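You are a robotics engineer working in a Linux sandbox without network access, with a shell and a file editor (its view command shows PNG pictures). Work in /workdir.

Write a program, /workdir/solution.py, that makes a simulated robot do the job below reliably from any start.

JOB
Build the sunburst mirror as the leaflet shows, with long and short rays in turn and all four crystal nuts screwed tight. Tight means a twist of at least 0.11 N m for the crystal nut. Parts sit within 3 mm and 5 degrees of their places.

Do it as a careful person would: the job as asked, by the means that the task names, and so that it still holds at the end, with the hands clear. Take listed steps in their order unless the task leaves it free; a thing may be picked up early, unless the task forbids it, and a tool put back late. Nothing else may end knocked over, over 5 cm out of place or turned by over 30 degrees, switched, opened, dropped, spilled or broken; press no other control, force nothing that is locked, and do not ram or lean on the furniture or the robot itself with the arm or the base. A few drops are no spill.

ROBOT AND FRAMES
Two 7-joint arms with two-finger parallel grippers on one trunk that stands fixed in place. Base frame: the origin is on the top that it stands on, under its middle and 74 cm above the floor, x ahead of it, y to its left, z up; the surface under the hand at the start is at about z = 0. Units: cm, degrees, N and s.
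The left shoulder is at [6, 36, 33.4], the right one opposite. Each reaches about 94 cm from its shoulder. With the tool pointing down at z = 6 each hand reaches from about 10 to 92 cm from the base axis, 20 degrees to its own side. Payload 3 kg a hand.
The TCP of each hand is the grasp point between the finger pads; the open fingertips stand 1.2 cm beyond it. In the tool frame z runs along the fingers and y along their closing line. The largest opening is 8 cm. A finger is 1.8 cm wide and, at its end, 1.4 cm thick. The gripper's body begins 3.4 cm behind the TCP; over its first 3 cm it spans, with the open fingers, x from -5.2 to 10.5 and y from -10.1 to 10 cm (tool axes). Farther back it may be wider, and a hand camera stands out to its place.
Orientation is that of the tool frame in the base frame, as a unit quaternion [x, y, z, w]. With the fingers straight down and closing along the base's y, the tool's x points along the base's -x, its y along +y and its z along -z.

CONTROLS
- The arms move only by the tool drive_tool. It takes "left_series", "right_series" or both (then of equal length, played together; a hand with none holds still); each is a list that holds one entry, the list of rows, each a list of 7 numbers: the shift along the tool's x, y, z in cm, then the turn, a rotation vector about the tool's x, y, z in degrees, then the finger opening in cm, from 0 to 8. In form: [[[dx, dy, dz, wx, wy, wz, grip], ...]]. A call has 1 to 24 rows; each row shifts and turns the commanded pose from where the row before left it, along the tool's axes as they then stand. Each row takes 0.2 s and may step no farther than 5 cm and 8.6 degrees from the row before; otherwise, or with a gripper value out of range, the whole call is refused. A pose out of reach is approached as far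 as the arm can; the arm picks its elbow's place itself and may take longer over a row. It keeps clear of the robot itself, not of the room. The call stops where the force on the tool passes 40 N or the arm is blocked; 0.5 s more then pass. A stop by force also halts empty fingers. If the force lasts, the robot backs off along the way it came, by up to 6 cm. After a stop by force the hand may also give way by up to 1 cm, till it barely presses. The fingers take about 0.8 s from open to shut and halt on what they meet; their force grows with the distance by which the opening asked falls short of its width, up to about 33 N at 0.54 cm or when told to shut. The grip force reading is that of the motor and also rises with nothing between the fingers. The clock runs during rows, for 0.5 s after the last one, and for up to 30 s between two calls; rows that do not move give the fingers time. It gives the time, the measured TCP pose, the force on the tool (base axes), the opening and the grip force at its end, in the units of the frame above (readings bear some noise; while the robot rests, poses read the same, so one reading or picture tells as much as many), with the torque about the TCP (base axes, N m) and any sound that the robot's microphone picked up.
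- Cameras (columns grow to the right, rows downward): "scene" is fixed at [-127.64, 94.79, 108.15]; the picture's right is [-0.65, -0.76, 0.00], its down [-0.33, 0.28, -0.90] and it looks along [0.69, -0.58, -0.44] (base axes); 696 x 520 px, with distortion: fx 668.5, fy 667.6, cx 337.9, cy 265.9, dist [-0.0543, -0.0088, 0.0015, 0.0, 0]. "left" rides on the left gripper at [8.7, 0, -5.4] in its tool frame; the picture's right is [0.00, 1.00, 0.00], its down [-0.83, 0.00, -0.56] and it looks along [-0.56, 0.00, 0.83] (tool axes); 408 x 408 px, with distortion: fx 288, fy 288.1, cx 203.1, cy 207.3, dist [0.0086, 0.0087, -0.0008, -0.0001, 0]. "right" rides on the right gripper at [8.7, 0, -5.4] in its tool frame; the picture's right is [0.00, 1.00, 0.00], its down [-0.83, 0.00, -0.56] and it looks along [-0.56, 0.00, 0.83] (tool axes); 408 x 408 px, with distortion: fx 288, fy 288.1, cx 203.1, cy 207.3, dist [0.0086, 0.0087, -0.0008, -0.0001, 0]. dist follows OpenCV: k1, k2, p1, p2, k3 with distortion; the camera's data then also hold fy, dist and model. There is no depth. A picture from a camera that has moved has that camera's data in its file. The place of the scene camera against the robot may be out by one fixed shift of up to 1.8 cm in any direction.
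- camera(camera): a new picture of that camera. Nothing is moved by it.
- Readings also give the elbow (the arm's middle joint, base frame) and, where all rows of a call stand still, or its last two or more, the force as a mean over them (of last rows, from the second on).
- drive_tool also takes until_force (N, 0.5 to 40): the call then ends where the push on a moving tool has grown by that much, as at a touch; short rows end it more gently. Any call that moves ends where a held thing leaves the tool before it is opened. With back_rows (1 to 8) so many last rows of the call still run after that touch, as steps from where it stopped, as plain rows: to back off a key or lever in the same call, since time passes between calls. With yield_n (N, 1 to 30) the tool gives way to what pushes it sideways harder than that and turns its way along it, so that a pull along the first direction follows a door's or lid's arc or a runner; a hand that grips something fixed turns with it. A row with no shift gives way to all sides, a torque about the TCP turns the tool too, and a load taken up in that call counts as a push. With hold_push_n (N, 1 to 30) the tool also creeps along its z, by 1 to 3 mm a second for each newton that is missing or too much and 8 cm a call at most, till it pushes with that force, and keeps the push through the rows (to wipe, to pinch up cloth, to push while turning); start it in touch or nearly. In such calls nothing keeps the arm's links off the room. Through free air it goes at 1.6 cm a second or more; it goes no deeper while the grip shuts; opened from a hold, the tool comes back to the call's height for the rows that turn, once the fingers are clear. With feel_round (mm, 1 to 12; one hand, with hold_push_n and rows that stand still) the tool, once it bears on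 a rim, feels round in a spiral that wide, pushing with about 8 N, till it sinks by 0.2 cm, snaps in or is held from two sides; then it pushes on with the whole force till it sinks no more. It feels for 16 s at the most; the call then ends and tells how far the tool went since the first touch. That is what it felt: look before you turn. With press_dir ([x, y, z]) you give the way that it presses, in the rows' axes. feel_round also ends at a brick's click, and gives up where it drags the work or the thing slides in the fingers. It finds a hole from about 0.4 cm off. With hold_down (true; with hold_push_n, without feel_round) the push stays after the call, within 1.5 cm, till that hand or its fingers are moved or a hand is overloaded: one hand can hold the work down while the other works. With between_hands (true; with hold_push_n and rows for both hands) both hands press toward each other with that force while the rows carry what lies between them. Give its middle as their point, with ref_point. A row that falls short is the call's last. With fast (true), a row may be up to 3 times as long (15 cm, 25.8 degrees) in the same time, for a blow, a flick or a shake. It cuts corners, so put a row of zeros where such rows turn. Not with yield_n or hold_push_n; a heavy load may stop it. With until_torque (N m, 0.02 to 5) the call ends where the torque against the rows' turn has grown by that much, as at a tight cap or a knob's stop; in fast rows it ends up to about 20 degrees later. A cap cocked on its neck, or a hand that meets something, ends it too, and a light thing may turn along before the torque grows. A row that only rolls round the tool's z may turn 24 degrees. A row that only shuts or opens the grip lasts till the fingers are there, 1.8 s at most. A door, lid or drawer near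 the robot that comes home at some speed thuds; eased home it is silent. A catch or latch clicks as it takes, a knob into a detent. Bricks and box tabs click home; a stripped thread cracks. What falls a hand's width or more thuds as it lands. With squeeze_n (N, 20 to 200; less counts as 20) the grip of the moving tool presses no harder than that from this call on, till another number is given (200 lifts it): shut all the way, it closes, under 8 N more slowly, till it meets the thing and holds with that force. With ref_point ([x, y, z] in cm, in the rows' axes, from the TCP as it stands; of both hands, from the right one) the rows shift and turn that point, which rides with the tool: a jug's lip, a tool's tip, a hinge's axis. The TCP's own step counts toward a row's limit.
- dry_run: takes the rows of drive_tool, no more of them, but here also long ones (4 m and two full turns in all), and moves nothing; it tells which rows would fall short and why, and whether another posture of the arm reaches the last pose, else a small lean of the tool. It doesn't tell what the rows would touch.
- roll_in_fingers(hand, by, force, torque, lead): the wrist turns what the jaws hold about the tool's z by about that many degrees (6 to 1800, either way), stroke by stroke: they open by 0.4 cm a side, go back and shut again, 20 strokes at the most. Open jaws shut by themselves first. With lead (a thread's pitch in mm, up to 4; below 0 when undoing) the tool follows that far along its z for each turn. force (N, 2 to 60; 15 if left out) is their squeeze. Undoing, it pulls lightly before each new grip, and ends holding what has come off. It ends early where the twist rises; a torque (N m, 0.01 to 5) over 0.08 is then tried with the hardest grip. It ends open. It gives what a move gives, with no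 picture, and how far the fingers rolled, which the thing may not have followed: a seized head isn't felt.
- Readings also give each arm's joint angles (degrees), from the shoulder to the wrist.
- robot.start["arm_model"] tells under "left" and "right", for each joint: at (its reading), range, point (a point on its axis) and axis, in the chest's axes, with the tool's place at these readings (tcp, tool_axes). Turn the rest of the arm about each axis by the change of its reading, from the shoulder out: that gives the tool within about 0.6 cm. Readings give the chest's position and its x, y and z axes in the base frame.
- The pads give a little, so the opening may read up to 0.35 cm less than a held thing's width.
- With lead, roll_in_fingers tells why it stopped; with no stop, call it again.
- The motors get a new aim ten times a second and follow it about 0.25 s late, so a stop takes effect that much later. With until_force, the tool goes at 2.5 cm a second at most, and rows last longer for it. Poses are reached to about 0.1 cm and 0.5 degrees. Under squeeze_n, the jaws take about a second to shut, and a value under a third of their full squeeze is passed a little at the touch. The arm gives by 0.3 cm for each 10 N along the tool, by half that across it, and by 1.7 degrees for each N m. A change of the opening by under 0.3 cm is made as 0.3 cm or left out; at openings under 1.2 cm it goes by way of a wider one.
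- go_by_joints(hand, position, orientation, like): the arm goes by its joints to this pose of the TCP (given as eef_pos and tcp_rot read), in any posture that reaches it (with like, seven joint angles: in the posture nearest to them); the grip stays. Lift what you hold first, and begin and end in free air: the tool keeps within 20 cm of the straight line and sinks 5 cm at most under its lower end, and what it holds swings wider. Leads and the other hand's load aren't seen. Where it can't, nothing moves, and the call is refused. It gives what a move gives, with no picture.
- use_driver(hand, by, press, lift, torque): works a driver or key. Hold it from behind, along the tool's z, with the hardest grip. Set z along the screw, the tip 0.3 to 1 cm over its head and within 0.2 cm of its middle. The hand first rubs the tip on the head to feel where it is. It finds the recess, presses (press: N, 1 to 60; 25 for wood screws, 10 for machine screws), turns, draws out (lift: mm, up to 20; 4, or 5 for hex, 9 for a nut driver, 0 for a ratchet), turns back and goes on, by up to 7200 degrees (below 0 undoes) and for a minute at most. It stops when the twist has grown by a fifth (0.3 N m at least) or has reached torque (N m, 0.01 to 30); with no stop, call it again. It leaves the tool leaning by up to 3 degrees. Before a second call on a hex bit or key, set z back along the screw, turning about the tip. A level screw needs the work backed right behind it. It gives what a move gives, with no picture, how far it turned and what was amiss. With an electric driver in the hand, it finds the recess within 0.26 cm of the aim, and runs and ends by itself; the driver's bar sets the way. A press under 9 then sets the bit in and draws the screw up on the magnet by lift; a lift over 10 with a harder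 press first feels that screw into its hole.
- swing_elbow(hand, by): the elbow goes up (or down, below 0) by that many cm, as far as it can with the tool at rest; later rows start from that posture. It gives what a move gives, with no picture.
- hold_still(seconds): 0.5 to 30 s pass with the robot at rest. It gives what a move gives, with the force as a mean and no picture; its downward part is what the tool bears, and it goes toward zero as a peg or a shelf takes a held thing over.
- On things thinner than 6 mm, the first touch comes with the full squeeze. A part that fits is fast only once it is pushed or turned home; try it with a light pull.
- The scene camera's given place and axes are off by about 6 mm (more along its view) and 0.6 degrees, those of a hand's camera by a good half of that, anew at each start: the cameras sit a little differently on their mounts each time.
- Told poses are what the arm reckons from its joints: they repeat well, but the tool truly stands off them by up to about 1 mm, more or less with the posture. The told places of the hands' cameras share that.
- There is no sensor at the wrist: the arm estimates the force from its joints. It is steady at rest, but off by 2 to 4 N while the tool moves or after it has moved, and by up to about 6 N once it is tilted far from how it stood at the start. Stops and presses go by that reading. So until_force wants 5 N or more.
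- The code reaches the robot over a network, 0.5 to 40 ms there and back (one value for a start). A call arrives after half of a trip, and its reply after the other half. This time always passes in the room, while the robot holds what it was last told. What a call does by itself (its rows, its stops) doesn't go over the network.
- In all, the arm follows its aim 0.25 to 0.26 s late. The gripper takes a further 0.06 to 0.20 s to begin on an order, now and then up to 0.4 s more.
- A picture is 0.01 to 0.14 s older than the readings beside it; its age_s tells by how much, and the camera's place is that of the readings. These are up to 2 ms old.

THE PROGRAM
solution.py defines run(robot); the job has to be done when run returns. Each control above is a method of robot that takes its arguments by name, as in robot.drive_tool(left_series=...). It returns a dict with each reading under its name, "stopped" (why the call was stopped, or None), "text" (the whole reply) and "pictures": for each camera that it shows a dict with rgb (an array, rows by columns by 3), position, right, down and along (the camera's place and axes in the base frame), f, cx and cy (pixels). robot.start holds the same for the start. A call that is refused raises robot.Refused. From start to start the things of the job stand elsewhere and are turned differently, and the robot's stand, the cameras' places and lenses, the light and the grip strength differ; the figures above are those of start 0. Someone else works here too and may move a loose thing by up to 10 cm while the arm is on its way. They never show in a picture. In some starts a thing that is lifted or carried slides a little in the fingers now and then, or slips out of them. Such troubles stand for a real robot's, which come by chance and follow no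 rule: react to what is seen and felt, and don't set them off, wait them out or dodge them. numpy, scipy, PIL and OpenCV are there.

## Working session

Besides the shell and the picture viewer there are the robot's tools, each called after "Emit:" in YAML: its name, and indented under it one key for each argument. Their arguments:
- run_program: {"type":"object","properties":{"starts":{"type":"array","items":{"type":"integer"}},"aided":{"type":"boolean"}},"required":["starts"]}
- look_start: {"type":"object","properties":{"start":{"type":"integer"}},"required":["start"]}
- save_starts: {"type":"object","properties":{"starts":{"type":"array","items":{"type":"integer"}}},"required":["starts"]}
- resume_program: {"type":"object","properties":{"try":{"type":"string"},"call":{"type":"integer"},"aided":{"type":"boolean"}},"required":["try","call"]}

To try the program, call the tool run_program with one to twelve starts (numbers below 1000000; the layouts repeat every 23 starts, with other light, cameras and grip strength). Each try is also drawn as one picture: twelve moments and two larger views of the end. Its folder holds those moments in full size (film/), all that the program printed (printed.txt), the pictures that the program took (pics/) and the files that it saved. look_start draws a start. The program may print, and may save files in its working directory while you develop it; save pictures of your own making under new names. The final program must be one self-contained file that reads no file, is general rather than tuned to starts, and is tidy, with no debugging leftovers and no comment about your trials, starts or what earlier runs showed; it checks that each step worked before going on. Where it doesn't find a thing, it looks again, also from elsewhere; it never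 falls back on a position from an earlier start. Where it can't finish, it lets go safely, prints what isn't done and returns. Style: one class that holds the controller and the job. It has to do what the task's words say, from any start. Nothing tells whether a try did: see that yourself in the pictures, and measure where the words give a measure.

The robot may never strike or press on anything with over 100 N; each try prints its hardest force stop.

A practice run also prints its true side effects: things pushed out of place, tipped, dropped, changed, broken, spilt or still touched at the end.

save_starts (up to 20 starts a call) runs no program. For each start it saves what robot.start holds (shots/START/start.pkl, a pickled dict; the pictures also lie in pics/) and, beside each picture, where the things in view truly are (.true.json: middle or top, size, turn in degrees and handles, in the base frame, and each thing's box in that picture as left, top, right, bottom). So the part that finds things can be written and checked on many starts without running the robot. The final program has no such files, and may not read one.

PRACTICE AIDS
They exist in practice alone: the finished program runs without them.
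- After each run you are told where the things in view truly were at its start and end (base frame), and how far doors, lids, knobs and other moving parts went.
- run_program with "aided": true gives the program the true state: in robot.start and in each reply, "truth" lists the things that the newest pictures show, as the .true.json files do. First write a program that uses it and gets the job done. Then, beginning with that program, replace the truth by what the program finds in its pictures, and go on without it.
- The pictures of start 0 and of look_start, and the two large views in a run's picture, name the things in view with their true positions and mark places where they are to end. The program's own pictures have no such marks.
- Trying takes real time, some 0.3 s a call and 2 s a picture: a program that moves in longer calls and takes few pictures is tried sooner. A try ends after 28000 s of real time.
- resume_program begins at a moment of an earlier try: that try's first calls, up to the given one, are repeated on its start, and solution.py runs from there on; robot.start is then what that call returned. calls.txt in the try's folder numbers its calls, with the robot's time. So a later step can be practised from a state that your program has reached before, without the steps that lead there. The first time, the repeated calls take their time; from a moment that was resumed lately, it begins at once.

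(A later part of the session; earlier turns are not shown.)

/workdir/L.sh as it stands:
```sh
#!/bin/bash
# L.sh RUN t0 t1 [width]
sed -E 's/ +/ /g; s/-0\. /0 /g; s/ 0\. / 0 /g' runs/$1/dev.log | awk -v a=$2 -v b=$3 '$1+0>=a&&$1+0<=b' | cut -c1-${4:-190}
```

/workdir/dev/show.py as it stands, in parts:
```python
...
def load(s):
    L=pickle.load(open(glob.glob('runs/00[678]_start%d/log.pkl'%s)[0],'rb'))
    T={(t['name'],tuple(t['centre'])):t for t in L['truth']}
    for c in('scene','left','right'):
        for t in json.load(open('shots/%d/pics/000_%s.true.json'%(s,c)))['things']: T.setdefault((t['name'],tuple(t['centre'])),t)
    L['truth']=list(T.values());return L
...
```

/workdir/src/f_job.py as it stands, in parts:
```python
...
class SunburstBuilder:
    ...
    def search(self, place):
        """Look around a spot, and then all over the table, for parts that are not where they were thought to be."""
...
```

```bash
cd /workdir && ./L.sh 026_start116 1288 1373 200 | grep -v "fit nut\|fit lying\|fit long\|fit short" | head -70; ./L.sh 026_start116 1079 1092 200
```

```text
1288.4 .810 drive 2 (31.97,-14.26,3.89 y8.6 t0.2) w2.03 F [1.2, -0.1, 0.0] T 0.14 q [ 12 0 165 -2 33] 
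1288.4 RECOVERED 4 146 s
1291.6 .811 drive 13 (47.72,-2.60,7.72 y34.1 t17.2) w2.03 F [-0.8, -0.5, -0.5] T 0.01 q [ 27 33 137 -3 -2] 
1291.6 DROP (47.83,-1.74,4.96 y103.8 t17.2)
1292.8 .812 drive 2 (47.72,-2.59,7.72 y34.1 t17.2) w3.62 F [-0.8, -0.5, -0.4] T 0.02 q [ 27 33 137 -3 -2] 
1294.1 .813 drive 4 (47.66,-2.63,11.69 y34.1 t17.2) w3.62 F [0.3, -0.5, -1.3] T -0.02 q [ 21 39 138 0 -4] 
1294.1 search (47.83,-1.73,4.96 y103.8 t17.2)
1294.1 search_around (47.83,-1.73,4.96 y103.8 t17.2)
1295.2 .814 swing (47.66,-2.59,11.71 y34.2 t17.2) w3.62 F [0.1, -1.2, -1.0] T 0.1 q [ 19 29 138 16 -15] | right hand out of reach, approached as far as the arm can: row 1 stops so far: 1, the hardest 
1297.2 .815 drive 7 (51.74,1.47,22.01 y38.8 t24.9) w3.62 F [0.8, -1.3, -1.6] T -0.06 q [30 18 91 -8 6] 
1298.5 .816 drive 2 (51.73,1.47,22.00 y38.9 t25.0) w8.00 F [0.7, -1.3, -1.6] T -0.08 q [30 18 91 -8 6] 
1298.5 look v186
1298.5 fit disc q0.33 n383 d [-0.08 -0.14 -0.01 0 0 -0.1 ] (46.08,4.76,-0.01 y45.5 t0.0) 
1298.5 fit disc q0.30 n374 d [ 0 0 0 0. 0 -0.14] (46.33,5.20,0.00 y45.4 t0.0) 
1298.5 fit disc q0.34 n358 d [ 0.08 0.13 0 0 0. -0.19] (45.89,5.45,-0.00 y45.4 t0.0) 
1298.5 fit disc q0.34 n372 d [ 0.11 -0.12 -0.02 0 0 0.09] (45.82,5.00,-0.02 y45.7 t0.0) 
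1298.5 fit disc q0.37 n386 d [0.05 0.1 0.01 0.01 0 0.92] (45.72,4.73,0.01 y46.5 t0.0) 
1298.5 fit disc q0.33 n395 d [-0.07 -0.03 -0.02 -0.01 0 0.16] (46.12,4.45,-0.02 y45.7 t0.0) 
1298.5 fit disc q0.32 n380 d [-0.07 0.01 -0.01 -0.01 0 0.56] (46.37,4.77,-0.01 y46.1 t0.0) 
1301.4 .818 drive 6 (55.76,-4.04,21.98 y73.0 t25.1) w8.00 F [0.6, -0.9, -1.1] T 0.16 q [ 27 19 97 -22 -25] 
1302.4 .819 drive 2 (55.76,-4.03,21.99 y72.9 t25.1) w8.00 F [0.5, -0.9, -1.1] T 0.16 q [ 27 19 97 -22 -25] 
1302.4 look v187
1302.4 fit disc q0.35 n269 d [ 0.03 -0.18 -0.01 0 0.01 -0.91] (46.19,4.81,-0.01 y44.7 t0.0) 
1302.4 fit disc q0.29 n262 d [ 0.05 -0.17 0 0 -0.01 -0.08] (46.48,5.12,-0.00 y45.5 t0.0) 
1302.4 fit disc q0.32 n231 d [ 0.2 0.16 0 0. 0 -0.35] (45.96,5.55,0.00 y45.2 t0.0) 
1302.4 fit disc q0.29 n237 d [0.18 0.11 0 0. 0 0.59] (45.70,5.22,0.00 y46.2 t0.0) 
1302.4 fit disc q0.31 n264 d [0.02 0.02 0 0. 0 0.06] (45.76,4.65,0.00 y45.6 t0.0) 
1302.4 fit disc q0.30 n279 d [-0.07 0.01 0 0 0. 0.2 ] (46.09,4.48,-0.00 y45.8 t0.0) 
1302.4 fit disc q0.30 n273 d [-0.11 -0.06 0 0 0 0.45] (46.40,4.70,-0.00 y46.0 t0.0) 
1306.0 .821 drive 11 (47.10,6.51,21.95 y5.9 t24.9) w8.00 F [0.6, -1.2, -0.6] T -0.03 q [27 17 98 7 35] 
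1306.9 .822 drive 2 (47.10,6.50,21.94 y5.9 t24.9) w8.00 F [0.6, -1.2, -0.6] T -0.03 q [27 17 98 7 35] 
1306.9 look v188
1306.9 fit disc q0.38 n397 d [ 0.07 -0.01 -0.03 -0.01 0 0.28] (46.09,4.96,-0.03 y45.9 t0.0) 
1306.9 fit disc q0.33 n391 d [-0.08 0.18 -0.01 -0.01 0 -0.35] (46.13,5.27,-0.01 y45.2 t0.0) 
1306.9 fit disc q0.32 n397 d [ 0.13 0.06 -0.01 -0.01 0.01 0.08] (45.98,5.43,-0.01 y45.7 t0.0) 
1306.9 fit disc q0.34 n398 d [-0.06 -0.06 0.01 0 0 0.03] (45.65,4.93,0.01 y45.6 t0.0) 
1306.9 fit disc q0.38 n398 d [ 0.01 -0.01 -0.01 0 0 0.31] (45.77,4.63,-0.01 y45.9 t0.0) 
1306.9 fit disc q0.40 n393 d [-0.1 0 0.01 0.01 -0.01 -0.11] (46.08,4.45,0.01 y45.5 t0.0) 
1306.9 fit disc q0.38 n385 d [-0.06 -0.05 0.01 0 0. 0.52] (46.43,4.74,0.01 y46.1 t0.0) 
1306.9 take_strays [v186 v187 v188] (47.83,-1.73,4.96 y103.8 t17.2)
1306.9 <search_around False cpu7
1306.9 find_disc
1313.6 .824 drive 8 (49.47,8.41,22.07 y45.8 t25.0) w8.00 F [1.0, -1.1, -1.6] T -0.11 q [ 37 20 82 -10 6] 
1314.5 .825 drive 2 (49.47,8.40,22.08 y45.7 t24.9) w8.00 F [1.0, -1.1, -1.6] T -0.09 q [ 37 20 82 -10 6] 
1314.5 look v189
1314.5 fit disc q0.80 n120 d [0 -0.27 0 0 0 0 ] (43.14,4.94,-0.00 y45.6 t0.0) 
1314.5 fit disc q0.85 n404 d [-0.01 -0.01 -0.03 0 -0.01 -0.01] (43.14,4.93,-0.03 y38.6 t0.0) 
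1314.5 fit disc q0.85 n403 d [-0.41 -0.01 -0.03 0 -0.01 -0.01] (43.14,4.93,-0.03 y38.6 t0.0) 
1314.5 fit disc q0.85 n403 d [-0.21 -0.35 -0.03 0 -0.01 -0.01] (43.14,4.93,-0.03 y38.6 t0.0) 
1314.5 fit disc q0.85 n403 d [ 0.19 -0.35 -0.03 0 -0.01 -0.01] (43.14,4.93,-0.03 y38.6 t0.0) 
1314.5 fit disc q0.85 n403 d [ 0.39 -0.01 -0.03 0 -0.01 -0.01] (43.14,4.93,-0.03 y38.6 t0.0) 
1314.5 fit disc q0.85 n404 d [ 0.19 0.34 -0.03 0 -0.01 -0.01] (43.14,4.93,-0.03 y38.6 t0.0) 
1314.5 fit disc q0.84 n404 d [-0.21 0.34 -0.03 0 -0.01 -0.02] (43.14,4.93,-0.03 y38.6 t0.0) 
1314.5 rise
1318.3 .827 drive 7 (37.47,-3.79,33.00 y45.6 t20.2) w8.00 F [-0.6, 0.1, -0.6] T 0.0 q [ -4 22 121 1 -1] 
1319.3 .828 drive 2 (37.49,-3.77,32.99 y45.6 t20.2) w8.00 F [-0.6, 0.1, -0.6] T 0.0 q [ -4 22 121 1 -1] 
1321.3 .829 go_by (40.39,-46.67,31.01 y-17.4 t27.0) w8.00 F [0.5, -1.0, -1.3] T -0.05 q [-14 0 135 0 0] 
1323.7 .830 go_by (12.20,-71.48,30.98 y-79.9 t27.1) w8.00 F [-1.6, -0.8, -0.7] T -0.07 q [-14 -4 135 -1 1] 
1324.8 .831 hold_ (12.23,-71.46,30.99 y-79.7 t27.1) w8.00 F [-1.4, -0.7, -0.8] T -0.05 q [-14 -4 135 -1 1] 
1324.8 look v190
1327.1 .833 go_by (30.01,-62.80,31.00 y-48.1 t27.1) w8.00 F [-1.2, 0.3, -0.2] T 0.06 q [-14 -1 135 0 0] 
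1328.2 .834 hold_ (30.01,-62.80,31.00 y-48.1 t27.1) w8.00 F [-1.2, 0.3, -0.2] T 0.08 q [-14 -1 135 0 0] 
1328.2 look v191
1329.8 .836 go_by (40.56,-45.91,31.00 y-16.2 t27.2) w8.00 F [0.3, -1.7, -1.5] T -0.05 q [-14 0 135 0 0] 
1330.8 .837 hold_ (40.56,-45.94,30.99 y-15.9 t27.2) w8.00 F [0.1, -1.8, -1.7] T -0.04 q [-14 0 135 0 0] 
1330.8 look v192
1332.5 .839 go_by (40.51,-26.12,30.97 y15.9 t26.9) w8.00 F [-0.1, -3.0, -1.2] T -0.08 q [-14 1 135 0 0] 
1333.5 .840 hold_ (40.51,-26.13,30.96 y15.9 t26.9) w8.00 F [-0.1, -2.4, -1.1] T -0.06 q [-14 1 135 0 0] 
1333.5 look v193
1335.2 .842 go_by (30.03,-9.30,31.02 y48.3 t27.1) w8.00 F [0.0, -0.9, -2.2] T 0.03 q [-14 0 135 0 0] 
1079.0 .687 drive 6 (60.11,1.92,7.58 y22.5 t0.6) w3.24 F [0.8, -0.7, -0.6] T 0.08 q [ 40 -6 101 7 8] 
1079.0 recognise lying nut(59.83,2.55,0.09 y112.5 t0.4)
1079.0 look v163
1079.0 fit lying nut q0.71 n52 d [ 0.06 -0.14 -0.12 0.28 0.02 0.33] (59.93,2.66,-0.02 y112.8 t0.5) 
1079.0 <recognise True cpu0
1079.0 close_on lying nut(59.93,2.66,-0.02 y112.8 t0.5) (-0.60,0.00,1.40 y-90.0 t0.0)
1080.0 .689 drive 2 (60.21,2.14,4.48 y23.0 t0.6) w4.44 F [0.5, -1.2, 0.1] T -0.14 q [ 43 -6 100 7 8] 
1082.3 .690 drive 9 (60.15,2.04,1.39 y22.8 t0.2) w4.44 F [0.8, -1.2, 0.9] T -0.12 q [47 -5 98 7 8] 
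1088.1 .691 drive 2 (60.17,2.04,1.44 y23.0 t0.8) w3.50 F [0.8, -1.0, 1.7] T -0.14 q [47 -5 98 7 8] 
1089.4 .692 drive 4 (60.17,2.03,4.39 y22.8 t0.5) w3.48 F [-1.4, -0.5, -2.1] T 0.07 q [44 -5 99 7 8] 
1089.4 PARK lying nut (0.04,0.60,-1.47 y90.0 t0.0) w3.48
1089.4 park
```

```bash
cd /workdir && ./L.sh 026_start116 1160 1289 175 | grep -v "fit nut\|fit lying\|fit long\|fit short\|look v\|search" | awk '!/fit disc/ || $1!=last {print} /fit disc/{last=$1}' | cut -c1-150 | head -120
```

```text
1160.4 .734 drive 2 (49.71,10.67,22.01 y6.8 t25.0) w7.97 F [0.2, -0.7, -1.8] T -0.06 q [35 2 83 13 32] 
1160.4 fit disc q0.37 n391 d [ 0.15 0.05 0 0. -0.01 0.85] (46.11,5.06,0.00 y46.4 t0.0) 
1160.4 take_strays [v169 v170 v171] (54.86,6.96,5.32 y16.0 t16.2)
1160.4 FOUND lying nut (53.95,10.46,0.01 y133.7 t0.2) disc (9.50,-1.76,0.04 y88.1 t0.2)
1160.4 pick lying nut(53.95,10.46,0.01 y133.7 t0.2)
1160.4 turn_to (53.95,10.46,0.01 y133.7 t0.2)
1160.4 free_up lying nut(53.95,10.46,0.01 y133.7 t0.2)
1160.4 draw_out lying nut(53.95,10.46,0.01 y133.7 t0.2) (53.94,10.46,2.97 y46.7 t0.0) (7.00,0.00,0.00 y0.0 t0.0)
1167.3 .736 drive 2 (49.71,10.67,22.01 y6.8 t25.0) w0.00 F [0.2, -0.7, -1.9] T -0.05 q [35 2 83 13 32] 
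1169.5 .737 drive 8 (53.95,10.50,8.97 y46.8 t0.3) w0.00 F [0.2, -0.3, -0.1] T -0.15 q [ 39 4 100 -4 0] 
1169.5 recognise lying nut(53.95,10.46,0.01 y133.7 t0.2)
1169.5 <recognise True cpu0
1170.9 .739 drive 4 (54.02,10.43,4.29 y46.7 t0.6) w0.00 F [0.9, -0.7, -0.1] T -0.01 q [44 4 98 -4 -1] 
1172.0 .740 drive 3 (53.97,10.51,3.76 y47.2 t0.3) w0.00 F [-0.6, -0.2, -0.3] T -0.03 q [45 4 97 -4 0] 
1174.3 .741 drive 9 (54.03,10.53,3.26 y46.8 t0.2) w0.00 F [-1.6, 0.0, 5.3] T -0.01 q [46 4 97 -4 0] 
1175.2 .742 drive 2 (54.03,10.53,3.26 y46.8 t0.1) w0.00 F [-1.5, 0.0, 5.4] T 0.0 q [46 4 97 -4 0] 
1176.4 .743 drive 22 (54.61,10.60,3.27 y46.9 t0.3) w0.01 F [0.1, -0.3, -0.4] T -0.08 q [46 4 96 -4 -1] stopped in row 4 (right hand): the force on the
1177.5 .744 drive 3 (54.61,10.55,9.27 y46.9 t0.2) w0.00 F [-0.6, -0.7, -1.6] T -0.14 q [40 4 98 -4 -1] 
1179.2 .745 drive 5 (53.84,9.93,22.03 y43.7 t10.0) w0.00 F [1.3, -1.6, -2.0] T -0.16 q [32 5 88 -3 2] 
1180.7 .746 drive 2 (53.90,9.93,22.01 y43.9 t10.0) w8.00 F [1.1, -1.6, -1.8] T -0.12 q [32 5 87 -3 2] 
1180.7 fit disc q0.35 n264 d [ 0.12 -0.02 0 0 0 0.29] (46.14,4.99,-0.00 y45.9 t0.0) 
1184.0 .748 drive 7 (62.62,8.94,22.03 y78.0 t10.1) w8.00 F [-0.4, -1.6, -0.9] T -0.05 q [ 44 7 68 -11 -34] 
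1184.9 .749 drive 2 (62.61,8.94,22.03 y78.6 t10.1) w8.00 F [-0.2, -1.5, -1.3] T -0.1 q [ 44 7 68 -11 -34] 
1184.9 fit disc q0.30 n140 d [-0.07 -0.05 0 0 0. 0.02] (46.03,4.82,-0.00 y45.6 t0.0) 
1189.0 .751 drive 12 (45.47,9.75,21.89 y9.2 t24.8) w8.00 F [-1.0, -1.7, -0.4] T -0.13 q [28 5 94 13 31] 
1190.0 .752 drive 2 (45.48,9.74,21.87 y9.2 t24.8) w8.00 F [-1.0, -1.7, -0.4] T -0.14 q [28 5 94 13 31] 
1190.0 fit disc q0.36 n369 d [-0.04 -0.11 0.01 -0.01 0 0.22] (46.09,4.80,0.01 y45.8 t0.0) 
1190.0 take_strays [v173 v174 v175] (54.60,10.61,0.03 y134.0 t0.4)
1190.0 <pick False cpu9
1190.0 pick lying nut(54.54,10.53,-0.00 y132.0 t0.5)
1190.0 turn_to (54.54,10.53,-0.00 y132.0 t0.5)
1190.0 free_up lying nut(54.54,10.53,-0.00 y132.0 t0.5)
1190.0 draw_out lying nut(54.54,10.53,-0.00 y132.0 t0.5) (54.54,10.51,2.96 y26.4 t0.0) (4.00,0.00,0.00 y0.0 t0.0)
1198.1 .754 drive 2 (45.48,9.74,21.87 y9.2 t24.8) w0.00 F [-1.1, -1.7, -0.3] T -0.13 q [28 5 94 13 31] 
1199.7 .755 drive 5 (54.56,10.44,9.01 y26.2 t0.3) w0.00 F [1.3, 0.4, -0.9] T -0.03 q [40 0 98 0 18] 
1199.7 recognise lying nut(54.54,10.53,-0.00 y132.0 t0.5)
1199.7 <recognise True cpu0
1201.1 .757 drive 4 (54.61,10.53,4.20 y27.7 t0.5) w0.00 F [0.1, -1.2, 0.1] T 0.03 q [45 0 96 -1 17] 
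1202.2 .758 drive 3 (54.64,10.54,3.74 y27.7 t0.4) w0.00 F [0.4, -0.9, -0.2] T 0.08 q [46 1 97 -1 17] 
1204.7 .759 drive 10 (54.56,10.58,3.28 y27.5 t0.4) w0.00 F [0.7, -1.3, -0.8] T -0.02 q [46 0 96 -1 17] stopped in row 9 (right hand): the force on the
1205.6 .760 drive 2 (54.54,10.53,3.28 y27.5 t0.3) w0.00 F [1.0, 0.1, 1.0] T 0.0 q [46 0 96 -1 17] 
1208.5 .761 drive 12 (58.40,10.64,3.26 y27.7 t0.2) w0.00 F [-3.8, 1.1, 7.4] T 0.02 q [51 0 88 -1 15] 
1209.7 .762 drive 3 (58.55,10.58,9.00 y27.7 t0.4) w0.00 F [-0.8, 0.5, -2.3] T 0.03 q [44 1 90 -1 15] 
1211.2 .763 drive 5 (57.68,10.04,21.91 y41.2 t25.1) w0.00 F [-0.2, -1.0, -1.2] T -0.03 q [56 4 47 -2 1] 
1213.0 .764 drive 2 (57.66,10.01,22.00 y41.2 t25.1) w8.00 F [0.0, -1.2, -1.3] T -0.03 q [56 4 46 -2 1] 
1213.0 fit disc q0.32 n303 d [-0.16 0.18 -0.01 0 0 -0.26] (45.80,4.93,-0.01 y45.3 t0.0) 
1215.9 .766 drive 6 (61.58,5.26,21.97 y76.7 t25.2) w8.00 F [0.3, -0.8, -0.9] T 0.0 q [ 48 4 61 -17 -32] 
1216.8 .767 drive 2 (61.59,5.25,21.98 y76.7 t25.2) w8.00 F [0.2, -0.9, -1.0] T -0.02 q [ 48 4 61 -17 -32] 
1216.8 fit disc q0.36 n234 d [ 0.01 -0.1 -0.01 0 0 0.39] (46.12,4.85,-0.01 y46.0 t0.0) 
1221.0 .769 drive 11 (49.27,10.05,22.03 y6.9 t25.0) w8.00 F [0.6, -1.0, -0.1] T -0.05 q [34 3 85 13 32] 
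1221.9 .770 drive 2 (49.28,10.05,22.02 y6.9 t25.0) w8.00 F [0.5, -1.1, -0.1] T -0.05 q [34 3 85 13 32] 
1221.9 fit disc q0.33 n401 d [0.01 0.21 0.01 0 0. 0.35] (45.90,5.07,0.01 y45.9 t0.0) 
1221.9 take_strays [v177 v178 v179] (58.40,10.65,-0.04 y133.2 t0.4)
1221.9 <pick False cpu9
1221.9 pick lying nut(57.91,10.45,0.07 y134.0 t0.5)
1221.9 turn_to (57.91,10.45,0.07 y134.0 t0.5)
1228.0 .772 drive 2 (49.28,10.05,22.02 y7.0 t25.0) w3.14 F [0.6, -1.1, -0.1] T -0.03 q [34 3 85 13 32] 
1230.1 .773 drive 7 (58.25,9.94,7.43 y43.7 t0.7) w3.14 F [1.4, 0.0, -0.7] T 0.03 q [45 3 91 -2 -2] 
1230.1 recognise lying nut(57.91,10.45,0.07 y134.0 t0.5)
1230.1 <recognise True cpu0
1230.1 close_on lying nut(57.94,10.44,0.03 y135.4 t0.7) (-0.60,0.00,1.40 y-90.0 t0.0)
1231.6 .775 drive 2 (58.42,10.01,4.65 y45.5 t0.7) w4.34 F [0.0, -1.8, 0.3] T 0.02 q [48 3 90 -2 -3] 
1234.1 .776 drive 10 (58.38,10.03,1.43 y45.5 t0.7) w4.34 F [0.5, -1.9, 0.3] T -0.08 q [52 3 88 -2 -3] 
1235.7 .777 drive 2 (58.39,10.03,1.44 y45.5 t0.7) w3.06 F [0.5, -2.0, 0.4] T -0.08 q [52 3 88 -2 -3] 
1237.0 .778 drive 4 (58.45,10.00,4.40 y45.5 t0.7) w3.06 F [0.2, -0.4, -0.8] T -0.06 q [49 3 90 -2 -3] 
1237.0 PARK lying nut (-0.02,0.60,-1.42 y90.0 t0.0) w3.06
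1237.0 park
1242.4 .779 drive 18 (31.98,-14.02,2.44 y-50.1 t0.1) w3.06 F [-0.6, -0.3, -2.4] T -0.07 q [ 16 -3 162 27 70] 
1242.4 measure_held v181
1243.4 .781 drive 2 (31.97,-14.03,2.43 y-50.1 t0.1) w3.06 F [-0.5, -0.3, -2.4] T -0.06 q [ 16 -3 162 27 70] 
1245.1 .782 drive 6 (32.06,-14.16,1.45 y-49.5 t0.4) w3.06 F [0.7, -1.1, -0.1] T -0.04 q [ 19 2 162 28 68] 
1246.3 .783 drive 2 (32.06,-14.16,1.45 y-49.5 t0.4) w4.36 F [0.9, -0.8, -2.5] T -0.05 q [ 19 2 162 28 68] 
1247.6 .784 drive 4 (32.04,-14.19,6.38 y-49.5 t0.4) w4.36 F [-0.3, -1.5, -0.9] T -0.04 q [ 7 -18 166 16 78] 
1247.6 pick lying nut(32.50,-13.75,0.00 y40.0 t0.0)
1247.6 turn_to (32.50,-13.75,0.00 y40.0 t0.0)
1248.8 .785 drive 2 (32.05,-14.19,6.37 y-49.5 t0.4) w3.16 F [-0.4, -1.5, -0.9] T -0.04 q [ 7 -18 166 16 78] 
1252.8 .786 drive 17 (36.06,-10.73,5.49 y40.3 t50.2) w3.16 F [0.2, -1.2, -0.9] T -0.14 q [ 33 -4 119 2 -2] 
1252.8 recognise lying nut(32.50,-13.75,0.00 y40.0 t0.0)
1252.8 <recognise True cpu0
1252.8 close_on lying nut(32.51,-13.73,-0.13 y39.7 t0.2) (0.00,0.00,1.66 y0.0 t50.0)
1253.8 .788 drive 2 (34.34,-12.21,3.65 y39.7 t49.8) w3.16 F [0.7, -1.0, -1.3] T -0.03 q [ 33 -4 123 2 -2] 
1256.1 .789 drive 9 (32.46,-13.74,1.48 y39.3 t50.0) w3.16 F [1.4, -2.7, -1.9] T -0.24 q [ 34 -4 127 2 -1] 
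1257.5 .790 drive 2 (32.47,-13.73,1.48 y39.3 t50.0) w1.94 F [1.4, -2.6, -1.8] T -0.23 q [ 34 -4 127 2 -1] 
1258.6 .791 drive 3 (33.45,-12.95,2.50 y39.3 t50.0) w1.94 F [0.1, -1.1, -1.4] T -0.03 q [ 33 -4 125 2 -1] 
1258.6 PARK nut (-0.56,0.00,-2.18 y25.1 t28.0) w1.94
1258.6 park
1263.7 .792 drive 14 (32.02,-14.14,3.20 y65.2 t27.9) w1.94 F [-0.3, -0.2, 0.3] T 0.08 q [ 23 -50 158 135 -143] 
1263.7 measure_held v183
1264.9 .794 drive 2 (32.00,-14.26,3.08 y64.6 t28.4) w1.94 F [-0.2, 0.6, -0.5] T 0.01 q [ 23 -50 159 136 -143] 
1266.5 .795 drive 6 (31.99,-14.22,2.35 y65.2 t27.9) w1.94 F [-0.9, 0.9, 0.2] T 0.03 q [ 25 -48 158 136 -143] stopped in row 6 (right hand): the force 
1267.6 .796 drive 2 (31.99,-14.22,2.34 y65.2 t27.9) w3.14 F [-0.6, 0.9, -0.7] T 0.04 q [ 25 -48 158 136 -143] 
1268.9 .797 drive 4 (31.98,-14.28,7.33 y65.2 t27.9) w3.14 F [-1.0, 0.3, -0.4] T -0.03 q [ 10 -55 160 130 -144] 
1268.9 pick nut(32.28,-13.68,0.00 y87.5 t0.0)
1268.9 turn_to (32.28,-13.68,0.00 y87.5 t0.0)
1268.9 rise
1272.4 .798 drive 8 (40.46,-7.16,33.07 y39.8 t20.1) w3.14 F [-0.4, -1.8, -1.2] T -0.04 q [ 44 -103 119 33 -31] 
1276.0 .799 go_by (40.43,-7.20,33.07 y39.6 t20.1) w3.14 F [0.5, -0.7, -1.7] T 0.0 q [ -4 0 121 0 0] 
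1277.3 .800 drive 2 (40.43,-7.19,33.06 y39.6 t20.1) w8.00 F [0.6, -0.8, -1.6] T -0.01 q [ -4 0 121 0 0] 
1278.5 .801 go_by (33.43,-12.69,30.99 y40.2 t26.9) w8.00 F [-0.2, -0.5, -1.1] T -0.08 q [-14 1 135 0 0] 
1279.5 .802 hold_ (33.44,-12.69,30.98 y40.2 t27.1) w8.00 F [-0.2, -0.6, -1.2] T -0.07 q [-14 1 135 0 0] 
1280.9 .804 drive 2 (33.44,-12.68,30.98 y40.2 t27.1) w3.40 F [-0.1, -0.6, -1.2] T -0.07 q [-14 1 135 0 0] 
1282.7 .805 drive 6 (32.32,-13.67,8.96 y20.3 t0.3) w3.40 F [-0.2, -0.1, -1.4] T -0.06 q [ 0 4 166 -1 21] 
1282.7 recognise nut(32.28,-13.68,0.00 y87.5 t0.0)
1282.7 <recognise True cpu0
1282.7 close_on nut(32.05,-14.23,0.00 y75.9 t0.0) (0.00,0.00,2.90 y-67.5 t0.0)
1284.3 .807 drive 3 (32.10,-14.25,5.05 y8.3 t0.4) w3.40 F [-0.6, 0.2, -1.2] T 0.09 q [ 10 2 165 -1 32] 
1286.2 .808 drive 7 (32.02,-14.22,2.88 y8.1 t0.2) w3.40 F [0.5, -0.2, 0.1] T 0.17 q [ 15 0 164 -2 34] 
1287.5 .809 drive 2 (32.02,-14.22,2.89 y8.6 t0.2) w2.03 F [0.4, -0.6, 0.2] T 0.17 q [ 15 0 164 -2 33] 
1288.4 .810 drive 2 (31.97,-14.26,3.89 y8.6 t0.2) w2.03 F [1.2, -0.1, 0.0] T 0.14 q [ 12 0 165 -2 33] 
1288.4 RECOVERED 4 146 s
```

```bash
cd /workdir && ./L.sh 026_start108 610 720 170 | grep -v "look v\|search\|turn_to\|<pick\|<recog\|fit disc\|\.[0-9]* \(drive\|go_by\|hold_\|swing\)" | awk '!/ fit / || $1!=last {print} / fit /{last=$1}' | head -40; echo; ./L.sh 026_start121 1135 1260 170 | grep -v "look v\|search\|turn_to\|<pick\|<recog\|fit disc\|\.[0-9]* \(drive\|go_by\|hold_\|swing\)" | head -40
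```

```text
 610.3 recognise nut(46.33,58.80,0.00 y2.5 t0.0)
 610.3 fit nut q0.96 n57 d [0 0 0 0 0 0.17] (45.79,58.98,-0.00 y44.7 t0.0) 
 610.3 close_on nut(45.79,58.98,0.00 y-0.3 t0.0) (0.00,0.00,2.90 y22.5 t0.0)
 615.9 RECOVERED 2 96 s
 618.9 DROP (31.25,63.94,2.05 y47.6 t38.3)
 624.2 FOUND nut (31.87,68.44,0.00 y13.6 t0.0) disc (10.89,47.64,-0.00 y1.3 t0.0)
 624.2 pick nut(31.87,68.44,0.00 y13.6 t0.0)
 628.5 recognise nut(31.87,68.44,0.00 y13.6 t0.0)
 628.5 fit nut q0.36 n58 d [ 0.08 0.05 0 0. 0 -0.99] (31.92,68.53,-0.00 y21.6 t0.0) 
 628.5 dismiss nut(31.87,68.44,0.00 y13.6 t0.0)
 641.8 pick nut(31.87,68.56,0.00 y-0.0 t0.0)
 647.0 recognise nut(31.87,68.56,0.00 y-0.0 t0.0)
 647.0 fit nut q0.42 n57 d [-0.08 0.01 0 0 0 1.58] (31.78,68.52,-0.00 y4.5 t0.0) 
 647.0 dismiss nut(31.87,68.56,0.00 y-0.0 t0.0)
 660.1 take_strays [v80 v81 v82] (31.87,68.56,0.00 y-0.0 t0.0)
 660.1 fit nut q0.71 n136 d [ 0.03 -0.02 -0.49 -0.22 0.78 1.38] (31.78,68.55,0.24 y31.4 t0.8) 
 660.1 pick lying nut(40.92,54.57,-0.09 y111.9 t0.4)
 671.0 recognise lying nut(40.92,54.57,-0.09 y111.9 t0.4)
 671.0 fit lying nut q0.34 n58 d [-0.12 0.09 0 -0.16 -0.06 3.09] (40.88,54.42,-0.10 y115.0 t0.5) 
 671.0 dismiss lying nut(40.92,54.57,-0.09 y111.9 t0.4)
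 685.8 take_strays [v84 v85 v86] (40.92,54.57,-0.09 y111.9 t0.4)
 685.8 fit lying nut q0.31 n162 d [-0.05 0.05 0.06 0.01 -0.21 4.76] (28.88,52.53,0.06 y94.8 t0.2) 
 685.8 pick lying nut(42.75,47.60,0.39 y-60.9 t0.3)
 696.2 recognise lying nut(42.75,47.60,0.39 y-60.9 t0.3)
 696.2 fit lying nut q0.54 n61 d [-0.05 0.08 -0.08 -0.05 0.12 1.05] (42.80,47.68,0.31 y-59.9 t0.2) 
 696.2 dismiss lying nut(42.75,47.60,0.39 y-60.9 t0.3)
 710.4 take_strays [v88 v89 v90] (42.75,47.60,0.39 y-60.9 t0.3)
 710.4 fit lying nut q0.59 n169 d [-0.33 0.1 -0.18 0.12 -0.51 6.92] (34.81,42.16,-0.18 y106.9 t0.5) 
 710.4 find_disc
 718.5 rise

1136.2 recognise nut(33.74,-15.57,0.00 y83.5 t0.0)
1136.2 fit nut q0.84 n57 d [0 0.01 0 0. 0 4.5 ] (33.46,-16.24,0.00 y118.0 t0.0) 
1136.2 fit nut q0.82 n57 d [0 0.01 0 0. 0 4.35] (33.46,-16.24,0.00 y117.8 t0.0) 
1136.2 close_on nut(33.46,-16.24,0.00 y73.0 t0.0) (0.00,0.00,2.90 y-67.5 t0.0)
1141.9 RECOVERED 5 133 s
1145.7 DROP (50.42,3.18,5.24 y87.2 t18.3)
1154.5 FOUND nut (59.25,-9.50,0.00 y7.5 t0.0) disc (-1.28,-22.97,0.01 y-46.7 t0.0)
1154.5 pick nut(59.25,-9.50,0.00 y7.5 t0.0)
1156.9 free_up nut(59.25,-9.50,0.00 y7.5 t0.0)
1156.9 <free_up False cpu0
1156.9 dismiss nut(59.25,-9.50,0.00 y7.5 t0.0)
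1164.7 pick nut(59.31,-9.68,0.00 y6.6 t0.0)
1166.9 free_up nut(59.31,-9.68,0.00 y6.6 t0.0)
1166.9 <free_up False cpu0
1166.9 dismiss nut(59.31,-9.68,0.00 y6.6 t0.0)
1169.5 take_strays [v172] (59.31,-9.68,0.00 y6.6 t0.0)
1169.5 fit lying nut q0.38 n58 d [ 0.2 0.03 0.02 -0.04 0.06 1.51] (60.03,-10.52,0.02 y-58.5 t0.1) 
1169.5 fit lying nut q0.47 n58 d [ 0.2 0.05 0 -0.11 0.13 4.82] (60.06,-10.49,0.00 y-45.2 t0.2) 
1169.5 fit lying nut q0.50 n60 d [ 0.21 0.07 0.01 -0.13 0.17 1.15] (60.10,-10.44,0.01 y-38.8 t0.2) 
1169.5 fit lying nut q0.63 n60 d [-0.14 0.09 -0.01 0 0.02 -1.45] (59.96,-10.21,-0.01 y-81.5 t0.0) 
1169.5 fit lying nut q0.52 n54 d [ 0 -0.04 -0.01 0.02 -0.05 -1.71] (56.67,3.32,-0.01 y8.3 t0.1) 
1169.5 fit lying nut q0.47 n58 d [-0.01 -0.13 -0.02 0.19 -0.05 0.01] (56.69,3.23,-0.02 y20.0 t0.2) 
1169.5 fit lying nut q0.54 n54 d [-0.15 0 0 -0.05 -0.09 2.87] (56.51,3.35,0.00 y2.9 t0.1) 
1169.5 fit lying nut q0.64 n50 d [-0.17 -0.04 0.01 -0.08 -0.15 -0.84] (56.49,3.37,0.01 y-20.8 t0.2) 
1169.5 fit nut q0.46 n54 d [-0.11 0.06 -0.02 -0.09 -0.71 2.57] (58.72,-8.82,2.81 y17.6 t0.7) 
1169.5 fit nut q0.48 n54 d [-0.09 0.05 -0.02 -0.22 -0.06 -1.53] (58.75,-8.80,2.81 y-1.5 t0.2) 
1169.5 fit nut q0.50 n54 d [-0.07 0.09 -0.01 -0.31 -0.2 1.39] (58.73,-8.80,2.82 y31.4 t0.4) 
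1169.5 fit lying nut q0.33 n60 d [ 0.02 -0.07 -0.02 -0.02 -0.02 -1.55] (58.77,-8.87,3.83 y-91.6 t0.0) 
1169.5 fit lying nut q0.57 n54 d [-0.03 -0.33 -0.1 0.12 0.12 -2.42] (58.52,-8.76,3.75 y-102.4 t0.2) 
1169.5 fit lying nut q0.33 n52 d [ 0 -0.07 -0.03 0.06 0.02 1.17] (58.78,-8.83,3.82 y-108.8 t0.1) 
1169.5 fit lying nut q0.26 n58 d [ 0.16 0.03 0 0.07 -0.01 0.92] (58.94,-8.98,3.85 y-59.1 t0.1) 
1169.5 fit lying nut q0.62 n52 d [-0.25 0.01 0.05 0.17 -0.02 -4.98] (51.34,-2.11,0.05 y-45.0 t0.2) 
1169.5 fit lying nut q0.75 n52 d [-0.23 -0.1 0.03 0.02 0.12 2.52] (51.28,-2.25,0.03 y-27.5 t0.1) 
1169.5 fit lying nut q0.55 n56 d [-0.23 -0.02 0.01 0.07 -0.03 0.82] (51.30,-2.22,0.01 y-19.2 t0.1) 
1169.5 fit lying nut q0.54 n56 d [-0.2 -0.17 -0.02 -0.08 -0.25 -3.21] (51.33,-2.44,-0.02 y-3.2 t0.3) 
1169.5 fit nut q0.35 n40 d [ 0.05 0.23 0.03 -0.19 -0.03 -2.07] (50.32,1.72,3.21 y12.9 t0.2) 
1169.5 fit nut q0.35 n40 d [ 0.25 0.16 0.01 -0.07 0.21 -1.08] (50.47,1.75,3.19 y28.9 t0.2) 
1169.5 fit nut q0.30 n40 d [-0.05 0.04 0.03 -0.01 -0.03 0.1 ] (50.28,1.53,3.21 y0.1 t0.0) 
1169.5 fit lying nut q0.50 n56 d [-0.03 0.01 -0.03 -0.11 0.17 1.5 ] (50.35,1.51,4.17 y-98.5 t0.2) 
1169.5 fit lying nut q0.55 n56 d [-0.04 0.02 -0.03 -0.12 -0.07 1.55] (50.35,1.52,4.17 y-88.4 t0.1) 
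```

View /workdir/runs/026_start121/film.png

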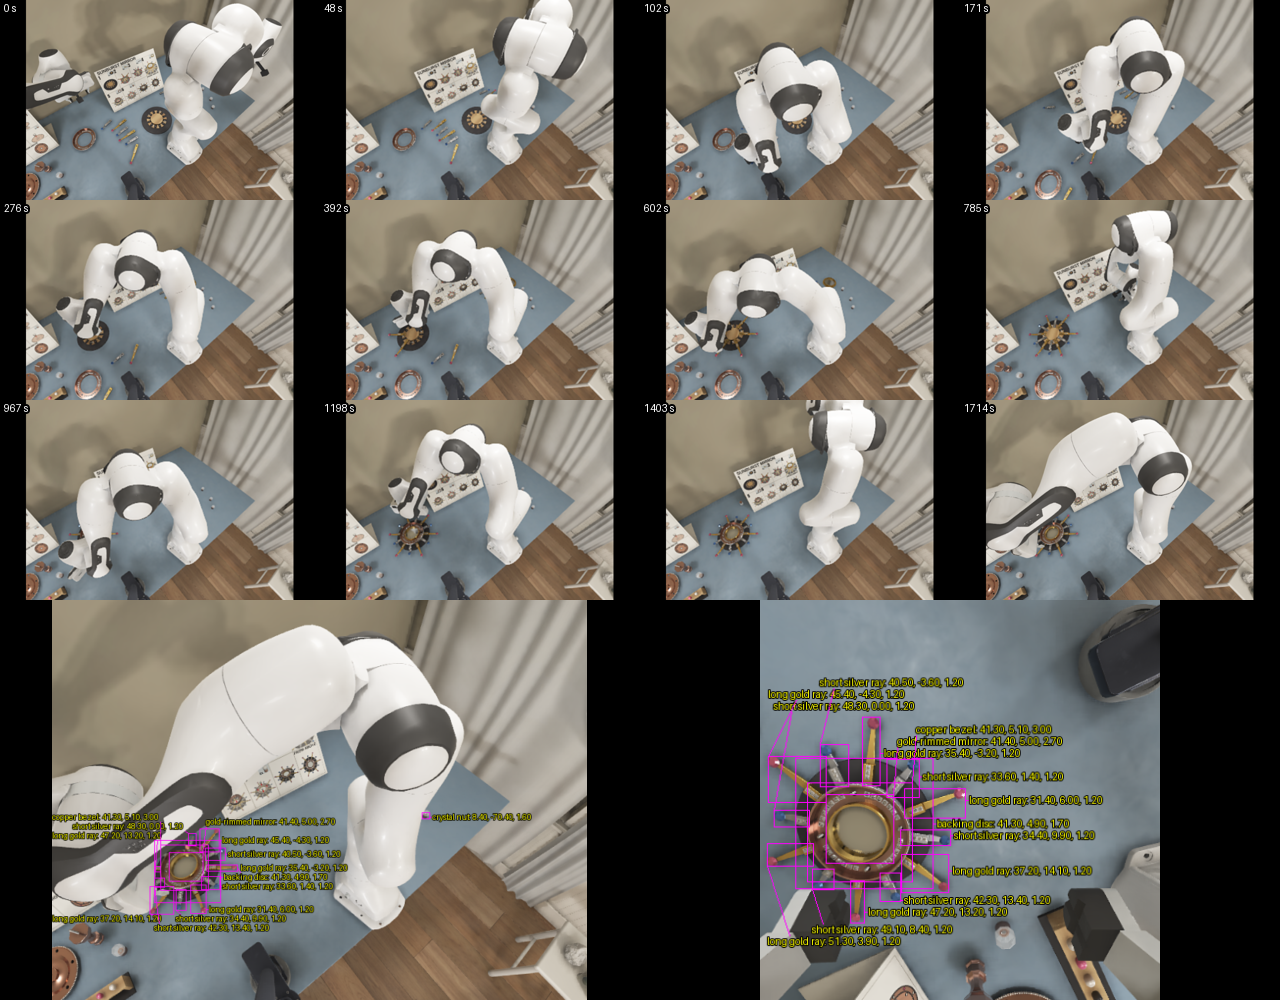

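```bash
cd /workdir && export OMP_NUM_THREADS=1 OPENBLAS_NUM_THREADS=1; ./L.sh 026_start111 200 262 190 | grep -v "look v\|search\|turn_to\|<recog\| fit " | head -50; ./L.sh 026_start111 405 445 170 | grep -v "look v\|turn_to\|<recog\|\.[0-9]* \(drive\|go_by\|hold_\|swing\)" | awk '!/ fit / || $1!=last {print} / fit /{last=$1}' | head -30; grep -h "take_strays\|recognise lying" runs/025_start106/dev.log runs/025_start111/dev.log | sed -E 's/ +/ /g' | head -20
```

```text
 201.2 .126 drive 24 (34.66,-22.72,5.07 y29.6 t35.7) w0.00 F [-0.4, -0.1, -0.7] T 0.01 q [ 19 26 146 -6 0] stopped in row 22 (right hand): the held thing left the tool; the commanded pose is
 201.2 DROP (33.01,-23.19,2.70 y96.7 t35.7)
 202.7 .127 drive 2 (34.69,-22.74,5.07 y29.7 t35.7) w3.60 F [-0.6, 0.3, -0.6] T 0.04 q [ 19 26 146 -5 0] 
 204.0 .128 drive 4 (34.67,-22.75,9.05 y29.7 t35.7) w3.60 F [-0.3, 0.5, -2.8] T -0.07 q [ 12 28 147 -1 -3] 
 205.6 .129 drive 5 (37.56,-20.99,22.03 y25.4 t25.1) w3.60 F [-0.3, 1.4, -1.4] T 0.0 q [-11 29 145 5 -4] 
 207.1 .130 drive 2 (37.56,-20.99,22.02 y25.4 t25.2) w8.00 F [-0.3, 1.4, -1.4] T -0.01 q [-11 29 145 5 -4] 
 209.0 .132 drive 5 (39.93,-27.99,21.99 y53.2 t24.8) w8.00 F [-0.5, 0.9, -2.0] T -0.06 q [-14 25 149 -9 -30] 
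 209.9 .133 drive 2 (39.93,-27.98,21.99 y53.2 t24.8) w8.00 F [-0.4, 1.0, -2.0] T -0.05 q [-14 25 149 -9 -30] 
 212.7 .135 drive 9 (33.81,-14.78,21.99 y-3.0 t25.1) w8.00 F [0.1, -0.5, -2.0] T -0.14 q [-14 31 148 22 19] 
 213.6 .136 drive 2 (33.81,-14.79,21.99 y-2.9 t25.1) w8.00 F [0.1, -0.5, -2.0] T -0.13 q [-14 31 148 22 19] 
 213.6 take_strays [v29 v30 v31] (33.04,-23.20,2.70 y96.6 t35.7)
 213.6 FOUND lying nut (37.03,-25.63,0.51 y52.0 t1.5) disc (4.74,-7.28,0.51 y-27.8 t1.5)
 213.6 pick lying nut(37.03,-25.63,0.51 y52.0 t1.5)
 218.5 .138 drive 2 (33.81,-14.79,21.98 y-2.9 t25.1) w3.21 F [0.1, -0.5, -2.0] T -0.15 q [-14 31 148 22 19] 
 221.5 .139 drive 10 (36.14,-26.77,7.89 y52.1 t13.5) w3.21 F [1.0, 0.7, -0.6] T -0.12 q [ 3 20 165 90 -112] 
 221.5 recognise lying nut(37.03,-25.63,0.51 y52.0 t1.5)
 221.5 close_on lying nut(37.11,-25.45,0.50 y52.5 t1.6) (0.00,0.00,1.56 y0.0 t12.0)
 222.6 .141 drive 2 (36.72,-26.04,5.24 y52.5 t13.6) w3.21 F [0.3, -0.7, -1.0] T 0.06 q [ 12 18 157 110 -134] 
 225.1 .142 drive 10 (36.98,-25.48,2.09 y52.5 t13.6) w3.21 F [0.5, -1.5, 0.3] T 0.07 q [ 20 8 151 126 -151] 
 226.4 .143 drive 2 (36.98,-25.49,2.07 y52.5 t13.6) w1.98 F [1.3, -1.0, 0.1] T 0.16 q [ 20 8 151 126 -152] 
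 227.7 .144 drive 4 (36.57,-26.11,5.01 y52.5 t13.6) w1.98 F [0.6, -1.2, -1.7] T -0.14 q [ 12 17 157 112 -136] 
 227.7 PARK lying nut (-0.26,0.00,-1.55 y0.0 t12.0) w1.98
 227.7 park
 232.5 .145 drive 16 (23.86,-2.41,2.72 y37.0 t12.3) w1.98 F [0.5, -1.2, -0.5] T -0.1 q [ 27 -4 137 142 -105] 
 232.5 measure_held v33
 233.6 .147 drive 2 (23.74,-2.47,2.50 y36.6 t11.8) w1.98 F [0.5, -1.5, -0.5] T -0.15 q [ 27 -4 136 142 -104] 
 235.2 .148 drive 5 (23.75,-2.50,1.57 y36.1 t12.3) w1.98 F [-0.2, -0.9, -1.0] T 0.07 q [ 29 -7 136 142 -103] 
 236.3 .149 drive 2 (23.75,-2.50,1.56 y36.1 t12.3) w3.19 F [-0.2, -0.9, -0.9] T 0.07 q [ 29 -7 136 142 -103] 
 237.6 .150 drive 4 (23.78,-2.49,6.53 y36.1 t12.3) w3.19 F [0.8, -1.7, -1.9] T -0.11 q [ 21 5 138 141 -105] 
 237.6 pick lying nut(23.90,-2.41,0.00 y37.0 t0.0)
 237.6 rise
 237.6 <rise False cpu1
 239.9 .151 drive 3 (23.90,-2.37,7.40 y37.1 t0.4) w3.19 F [0.5, -0.7, -0.7] T -0.12 q [ 29 29 127 152 -127] 
 239.9 recognise lying nut(23.90,-2.41,0.00 y37.0 t0.0)
 239.9 close_on lying nut(23.69,-2.47,0.03 y36.6 t0.1) (0.00,0.00,1.40 y0.0 t0.0)
 240.9 .153 drive 2 (23.75,-2.51,4.66 y36.6 t0.3) w3.19 F [-0.3, -0.8, -0.5] T 0.02 q [ 32 26 127 149 -123] 
 243.4 .154 drive 10 (23.64,-2.36,1.41 y36.6 t0.3) w3.19 F [-0.5, -0.4, -0.5] T 0.04 q [ 36 23 126 145 -119] 
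 244.5 .155 drive 2 (23.65,-2.35,1.41 y36.6 t0.3) w1.98 F [-0.5, -0.2, -0.5] T -0.01 q [ 36 23 126 145 -119] 
 245.8 .156 drive 4 (23.64,-2.38,4.40 y36.6 t0.4) w1.98 F [-0.5, -1.5, -2.4] T -0.17 q [ 33 28 127 147 -121] 
 245.8 PARK lying nut (-0.03,0.00,-1.38 y0.0 t0.0) w1.98
 245.8 park
 247.9 .157 drive 5 (23.83,-2.47,2.35 y61.8 t0.4) w1.98 F [0.0, 0.6, -0.9] T 0.06 q [ 36 31 128 137 -137] 
 247.9 measure_held v35
 249.0 .159 drive 2 (23.88,-2.44,2.43 y62.2 t0.3) w1.98 F [0.4, 0.4, -1.4] T -0.04 q [ 36 31 128 138 -138] 
 250.7 .160 drive 6 (23.85,-2.44,1.42 y62.3 t0.4) w1.98 F [1.1, -0.5, 2.5] T -0.04 q [ 37 30 128 136 -135] 
 252.2 .161 drive 2 (23.84,-2.42,1.30 y62.3 t0.3) w3.19 F [1.0, -0.8, -0.2] T -0.05 q [ 38 29 127 136 -135] 
 253.5 .162 drive 4 (23.80,-2.49,6.32 y62.3 t0.4) w3.19 F [0.7, -0.5, -1.9] T -0.2 q [ 32 38 129 140 -140] 
 253.5 pick lying nut(23.82,-2.48,0.00 y62.0 t0.0)
 253.5 rise
 253.5 <rise False cpu1
 406.6 PARK lying nut (0.02,0.00,-1.32 y0.0 t0.0) w1.98
 406.6 park
 408.8 measure_held v55
 408.8 fit lying nut q0.78 n27 d [-0.02 -0.01 0 0 -0.01 0.02] (23.89,-2.52,1.00 y62.0 t0.1) 
 414.0 FAILED too many
 414.0 pick nut(30.34,-72.18,0.00 y-0.3 t0.0)
 414.0 rise
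 414.0 <rise False cpu1
 416.6 free_up nut(30.34,-72.18,0.00 y-0.3 t0.0)
 416.6 <free_up False cpu0
 416.6 dismiss nut(30.34,-72.18,0.00 y-0.3 t0.0)
 416.6 search (30.34,-72.18,0.00 y-0.3 t0.0)
 416.6 search_around (30.34,-72.18,0.00 y-0.3 t0.0)
 431.8 <search_around False cpu10
 431.8 find_disc
 443.4 FAILED the backing disc was lost from sight
 443.4 pick nut(21.51,-74.99,0.00 y-2.6 t0.0)
 443.4 rise
 443.4 <rise False cpu1
 107.3 take_strays [v19 v20 v21] (30.51,-64.92,1.98 y15.5 t39.9)
 114.5 recognise lying nut(33.59,-67.24,-0.06 y-40.2 t0.4)
 133.4 recognise lying nut(26.73,-68.31,0.00 y-8.0 t0.0)
 181.9 take_strays [v28 v29 v30] (28.93,-54.55,1.94 y34.0 t40.0)
 296.1 take_strays [v42 v43 v44] (17.11,-2.98,0.00 y46.2 t0.0)
 126.8 take_strays [v22 v23 v24] (44.06,-42.76,0.00 y33.4 t0.0)
 133.5 recognise lying nut(43.80,-43.41,0.02 y-101.9 t0.6)
 153.0 recognise lying nut(39.41,-58.92,0.00 y-59.0 t0.0)
 219.1 take_strays [v34 v35 v36] (34.71,-15.21,0.00 y30.1 t0.0)
 227.1 recognise lying nut(35.12,-15.88,-0.04 y-66.4 t0.5)
 245.4 recognise lying nut(23.83,-2.46,0.00 y62.0 t0.0)
```

```bash
cd /workdir && sed -n 148,156p runs/026_start111/calls.txt | cut -c1-300; python - <<'E'
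import pickle
s=pickle.load(open('shots/111/start.pkl','rb'))
for side in('left','right'): print(side,s['arm_model'][side]['range'])
E
grep -c "<rise False" runs/02[1-6]*/dev.log | grep -v ":0"; for f in runs/02[146]*/dev.log; do python - $f <<'E'
import sys,re
n=0;ts=[]
for l in open(sys.argv[1]):
    m=re.search(r'q \[([-\d ]+)\]',l)
    if m:
        q=list(map(int,m[1].split()))
        if abs(q[3])>80: n+=1;ts.append(float(l.split()[0]))
if n: print(sys.argv[1],n,ts[0],ts[-1])
E
done
```

```text
148 205.6 s drive_tool
149 207.1 s drive_tool
150 207.1 s camera
151 207.5 s dry_run
152 209.0 s drive_tool
153 209.9 s drive_tool
154 209.9 s camera
155 210.4 s dry_run
156 212.7 s drive_tool
left [[-164.0, 164.0], [-99.0, 99.0], [-164.0, 164.0], [6.0, 174.0], [-164.0, 164.0], [-33.0, 179.0], [-209.0, 119.0]]
right [[-164.0, 164.0], [-99.0, 99.0], [-164.0, 164.0], [6.0, 174.0], [-164.0, 164.0], [-33.0, 179.0], [-209.0, 119.0]]
runs/021_start40/dev.log:1
runs/026_start111/dev.log:13
runs/021_start101/dev.log 13 1.9 498.3
runs/021_start104/dev.log 13 2.1 306.1
runs/021_start107/dev.log 3 245.9 249.5
runs/021_start110/dev.log 9 282.6 385.6
runs/021_start113/dev.log 1 250.8 250.8
runs/021_start25/dev.log 71 2.3 1623.9
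runs/021_start35/dev.log 62 1.9 1459.5
runs/021_start39/dev.log 107 319.1 1973.4
runs/021_start40/dev.log 240 369.8 928.1
runs/021_start43/dev.log 115 260.9 1764.0
runs/021_start44/dev.log 5 239.5 245.1
runs/021_start49/dev.log 41 480.1 1947.2
runs/024_start200/dev.log 1 96.8 96.8
runs/024_start201/dev.log 6 89.8 825.4
runs/024_start202/dev.log 3 488.5 490.5
runs/024_start203/dev.log 5 786.4 793.8
runs/024_start204/dev.log 11 85.7 522.8
runs/024_start205/dev.log 1 87.5 87.5
runs/024_start206/dev.log 8 183.0 669.3
runs/024_start207/dev.log 11 689.3 727.5
runs/024_start208/dev.log 4 471.1 475.1
runs/024_start209/dev.log 14 371.3 647.0
runs/024_start210/dev.log 3 494.4 498.8
runs/024_start211/dev.log 3 608.5 615.0
runs/026_start100/dev.log 1 91.5 91.5
runs/026_start106/dev.log 14 424.5 1154.7
runs/026_start108/dev.log 4 96.3 219.3
runs/026_start111/dev.log 179 221.5 1175.9
runs/026_start114/dev.log 4 681.0 685.0
runs/026_start115/dev.log 15 537.7 1475.4
runs/026_start116/dev.log 26 814.7 1607.3
runs/026_start120/dev.log 11 609.2 1186.0
runs/026_start121/dev.log 9 730.8 1121.6
```

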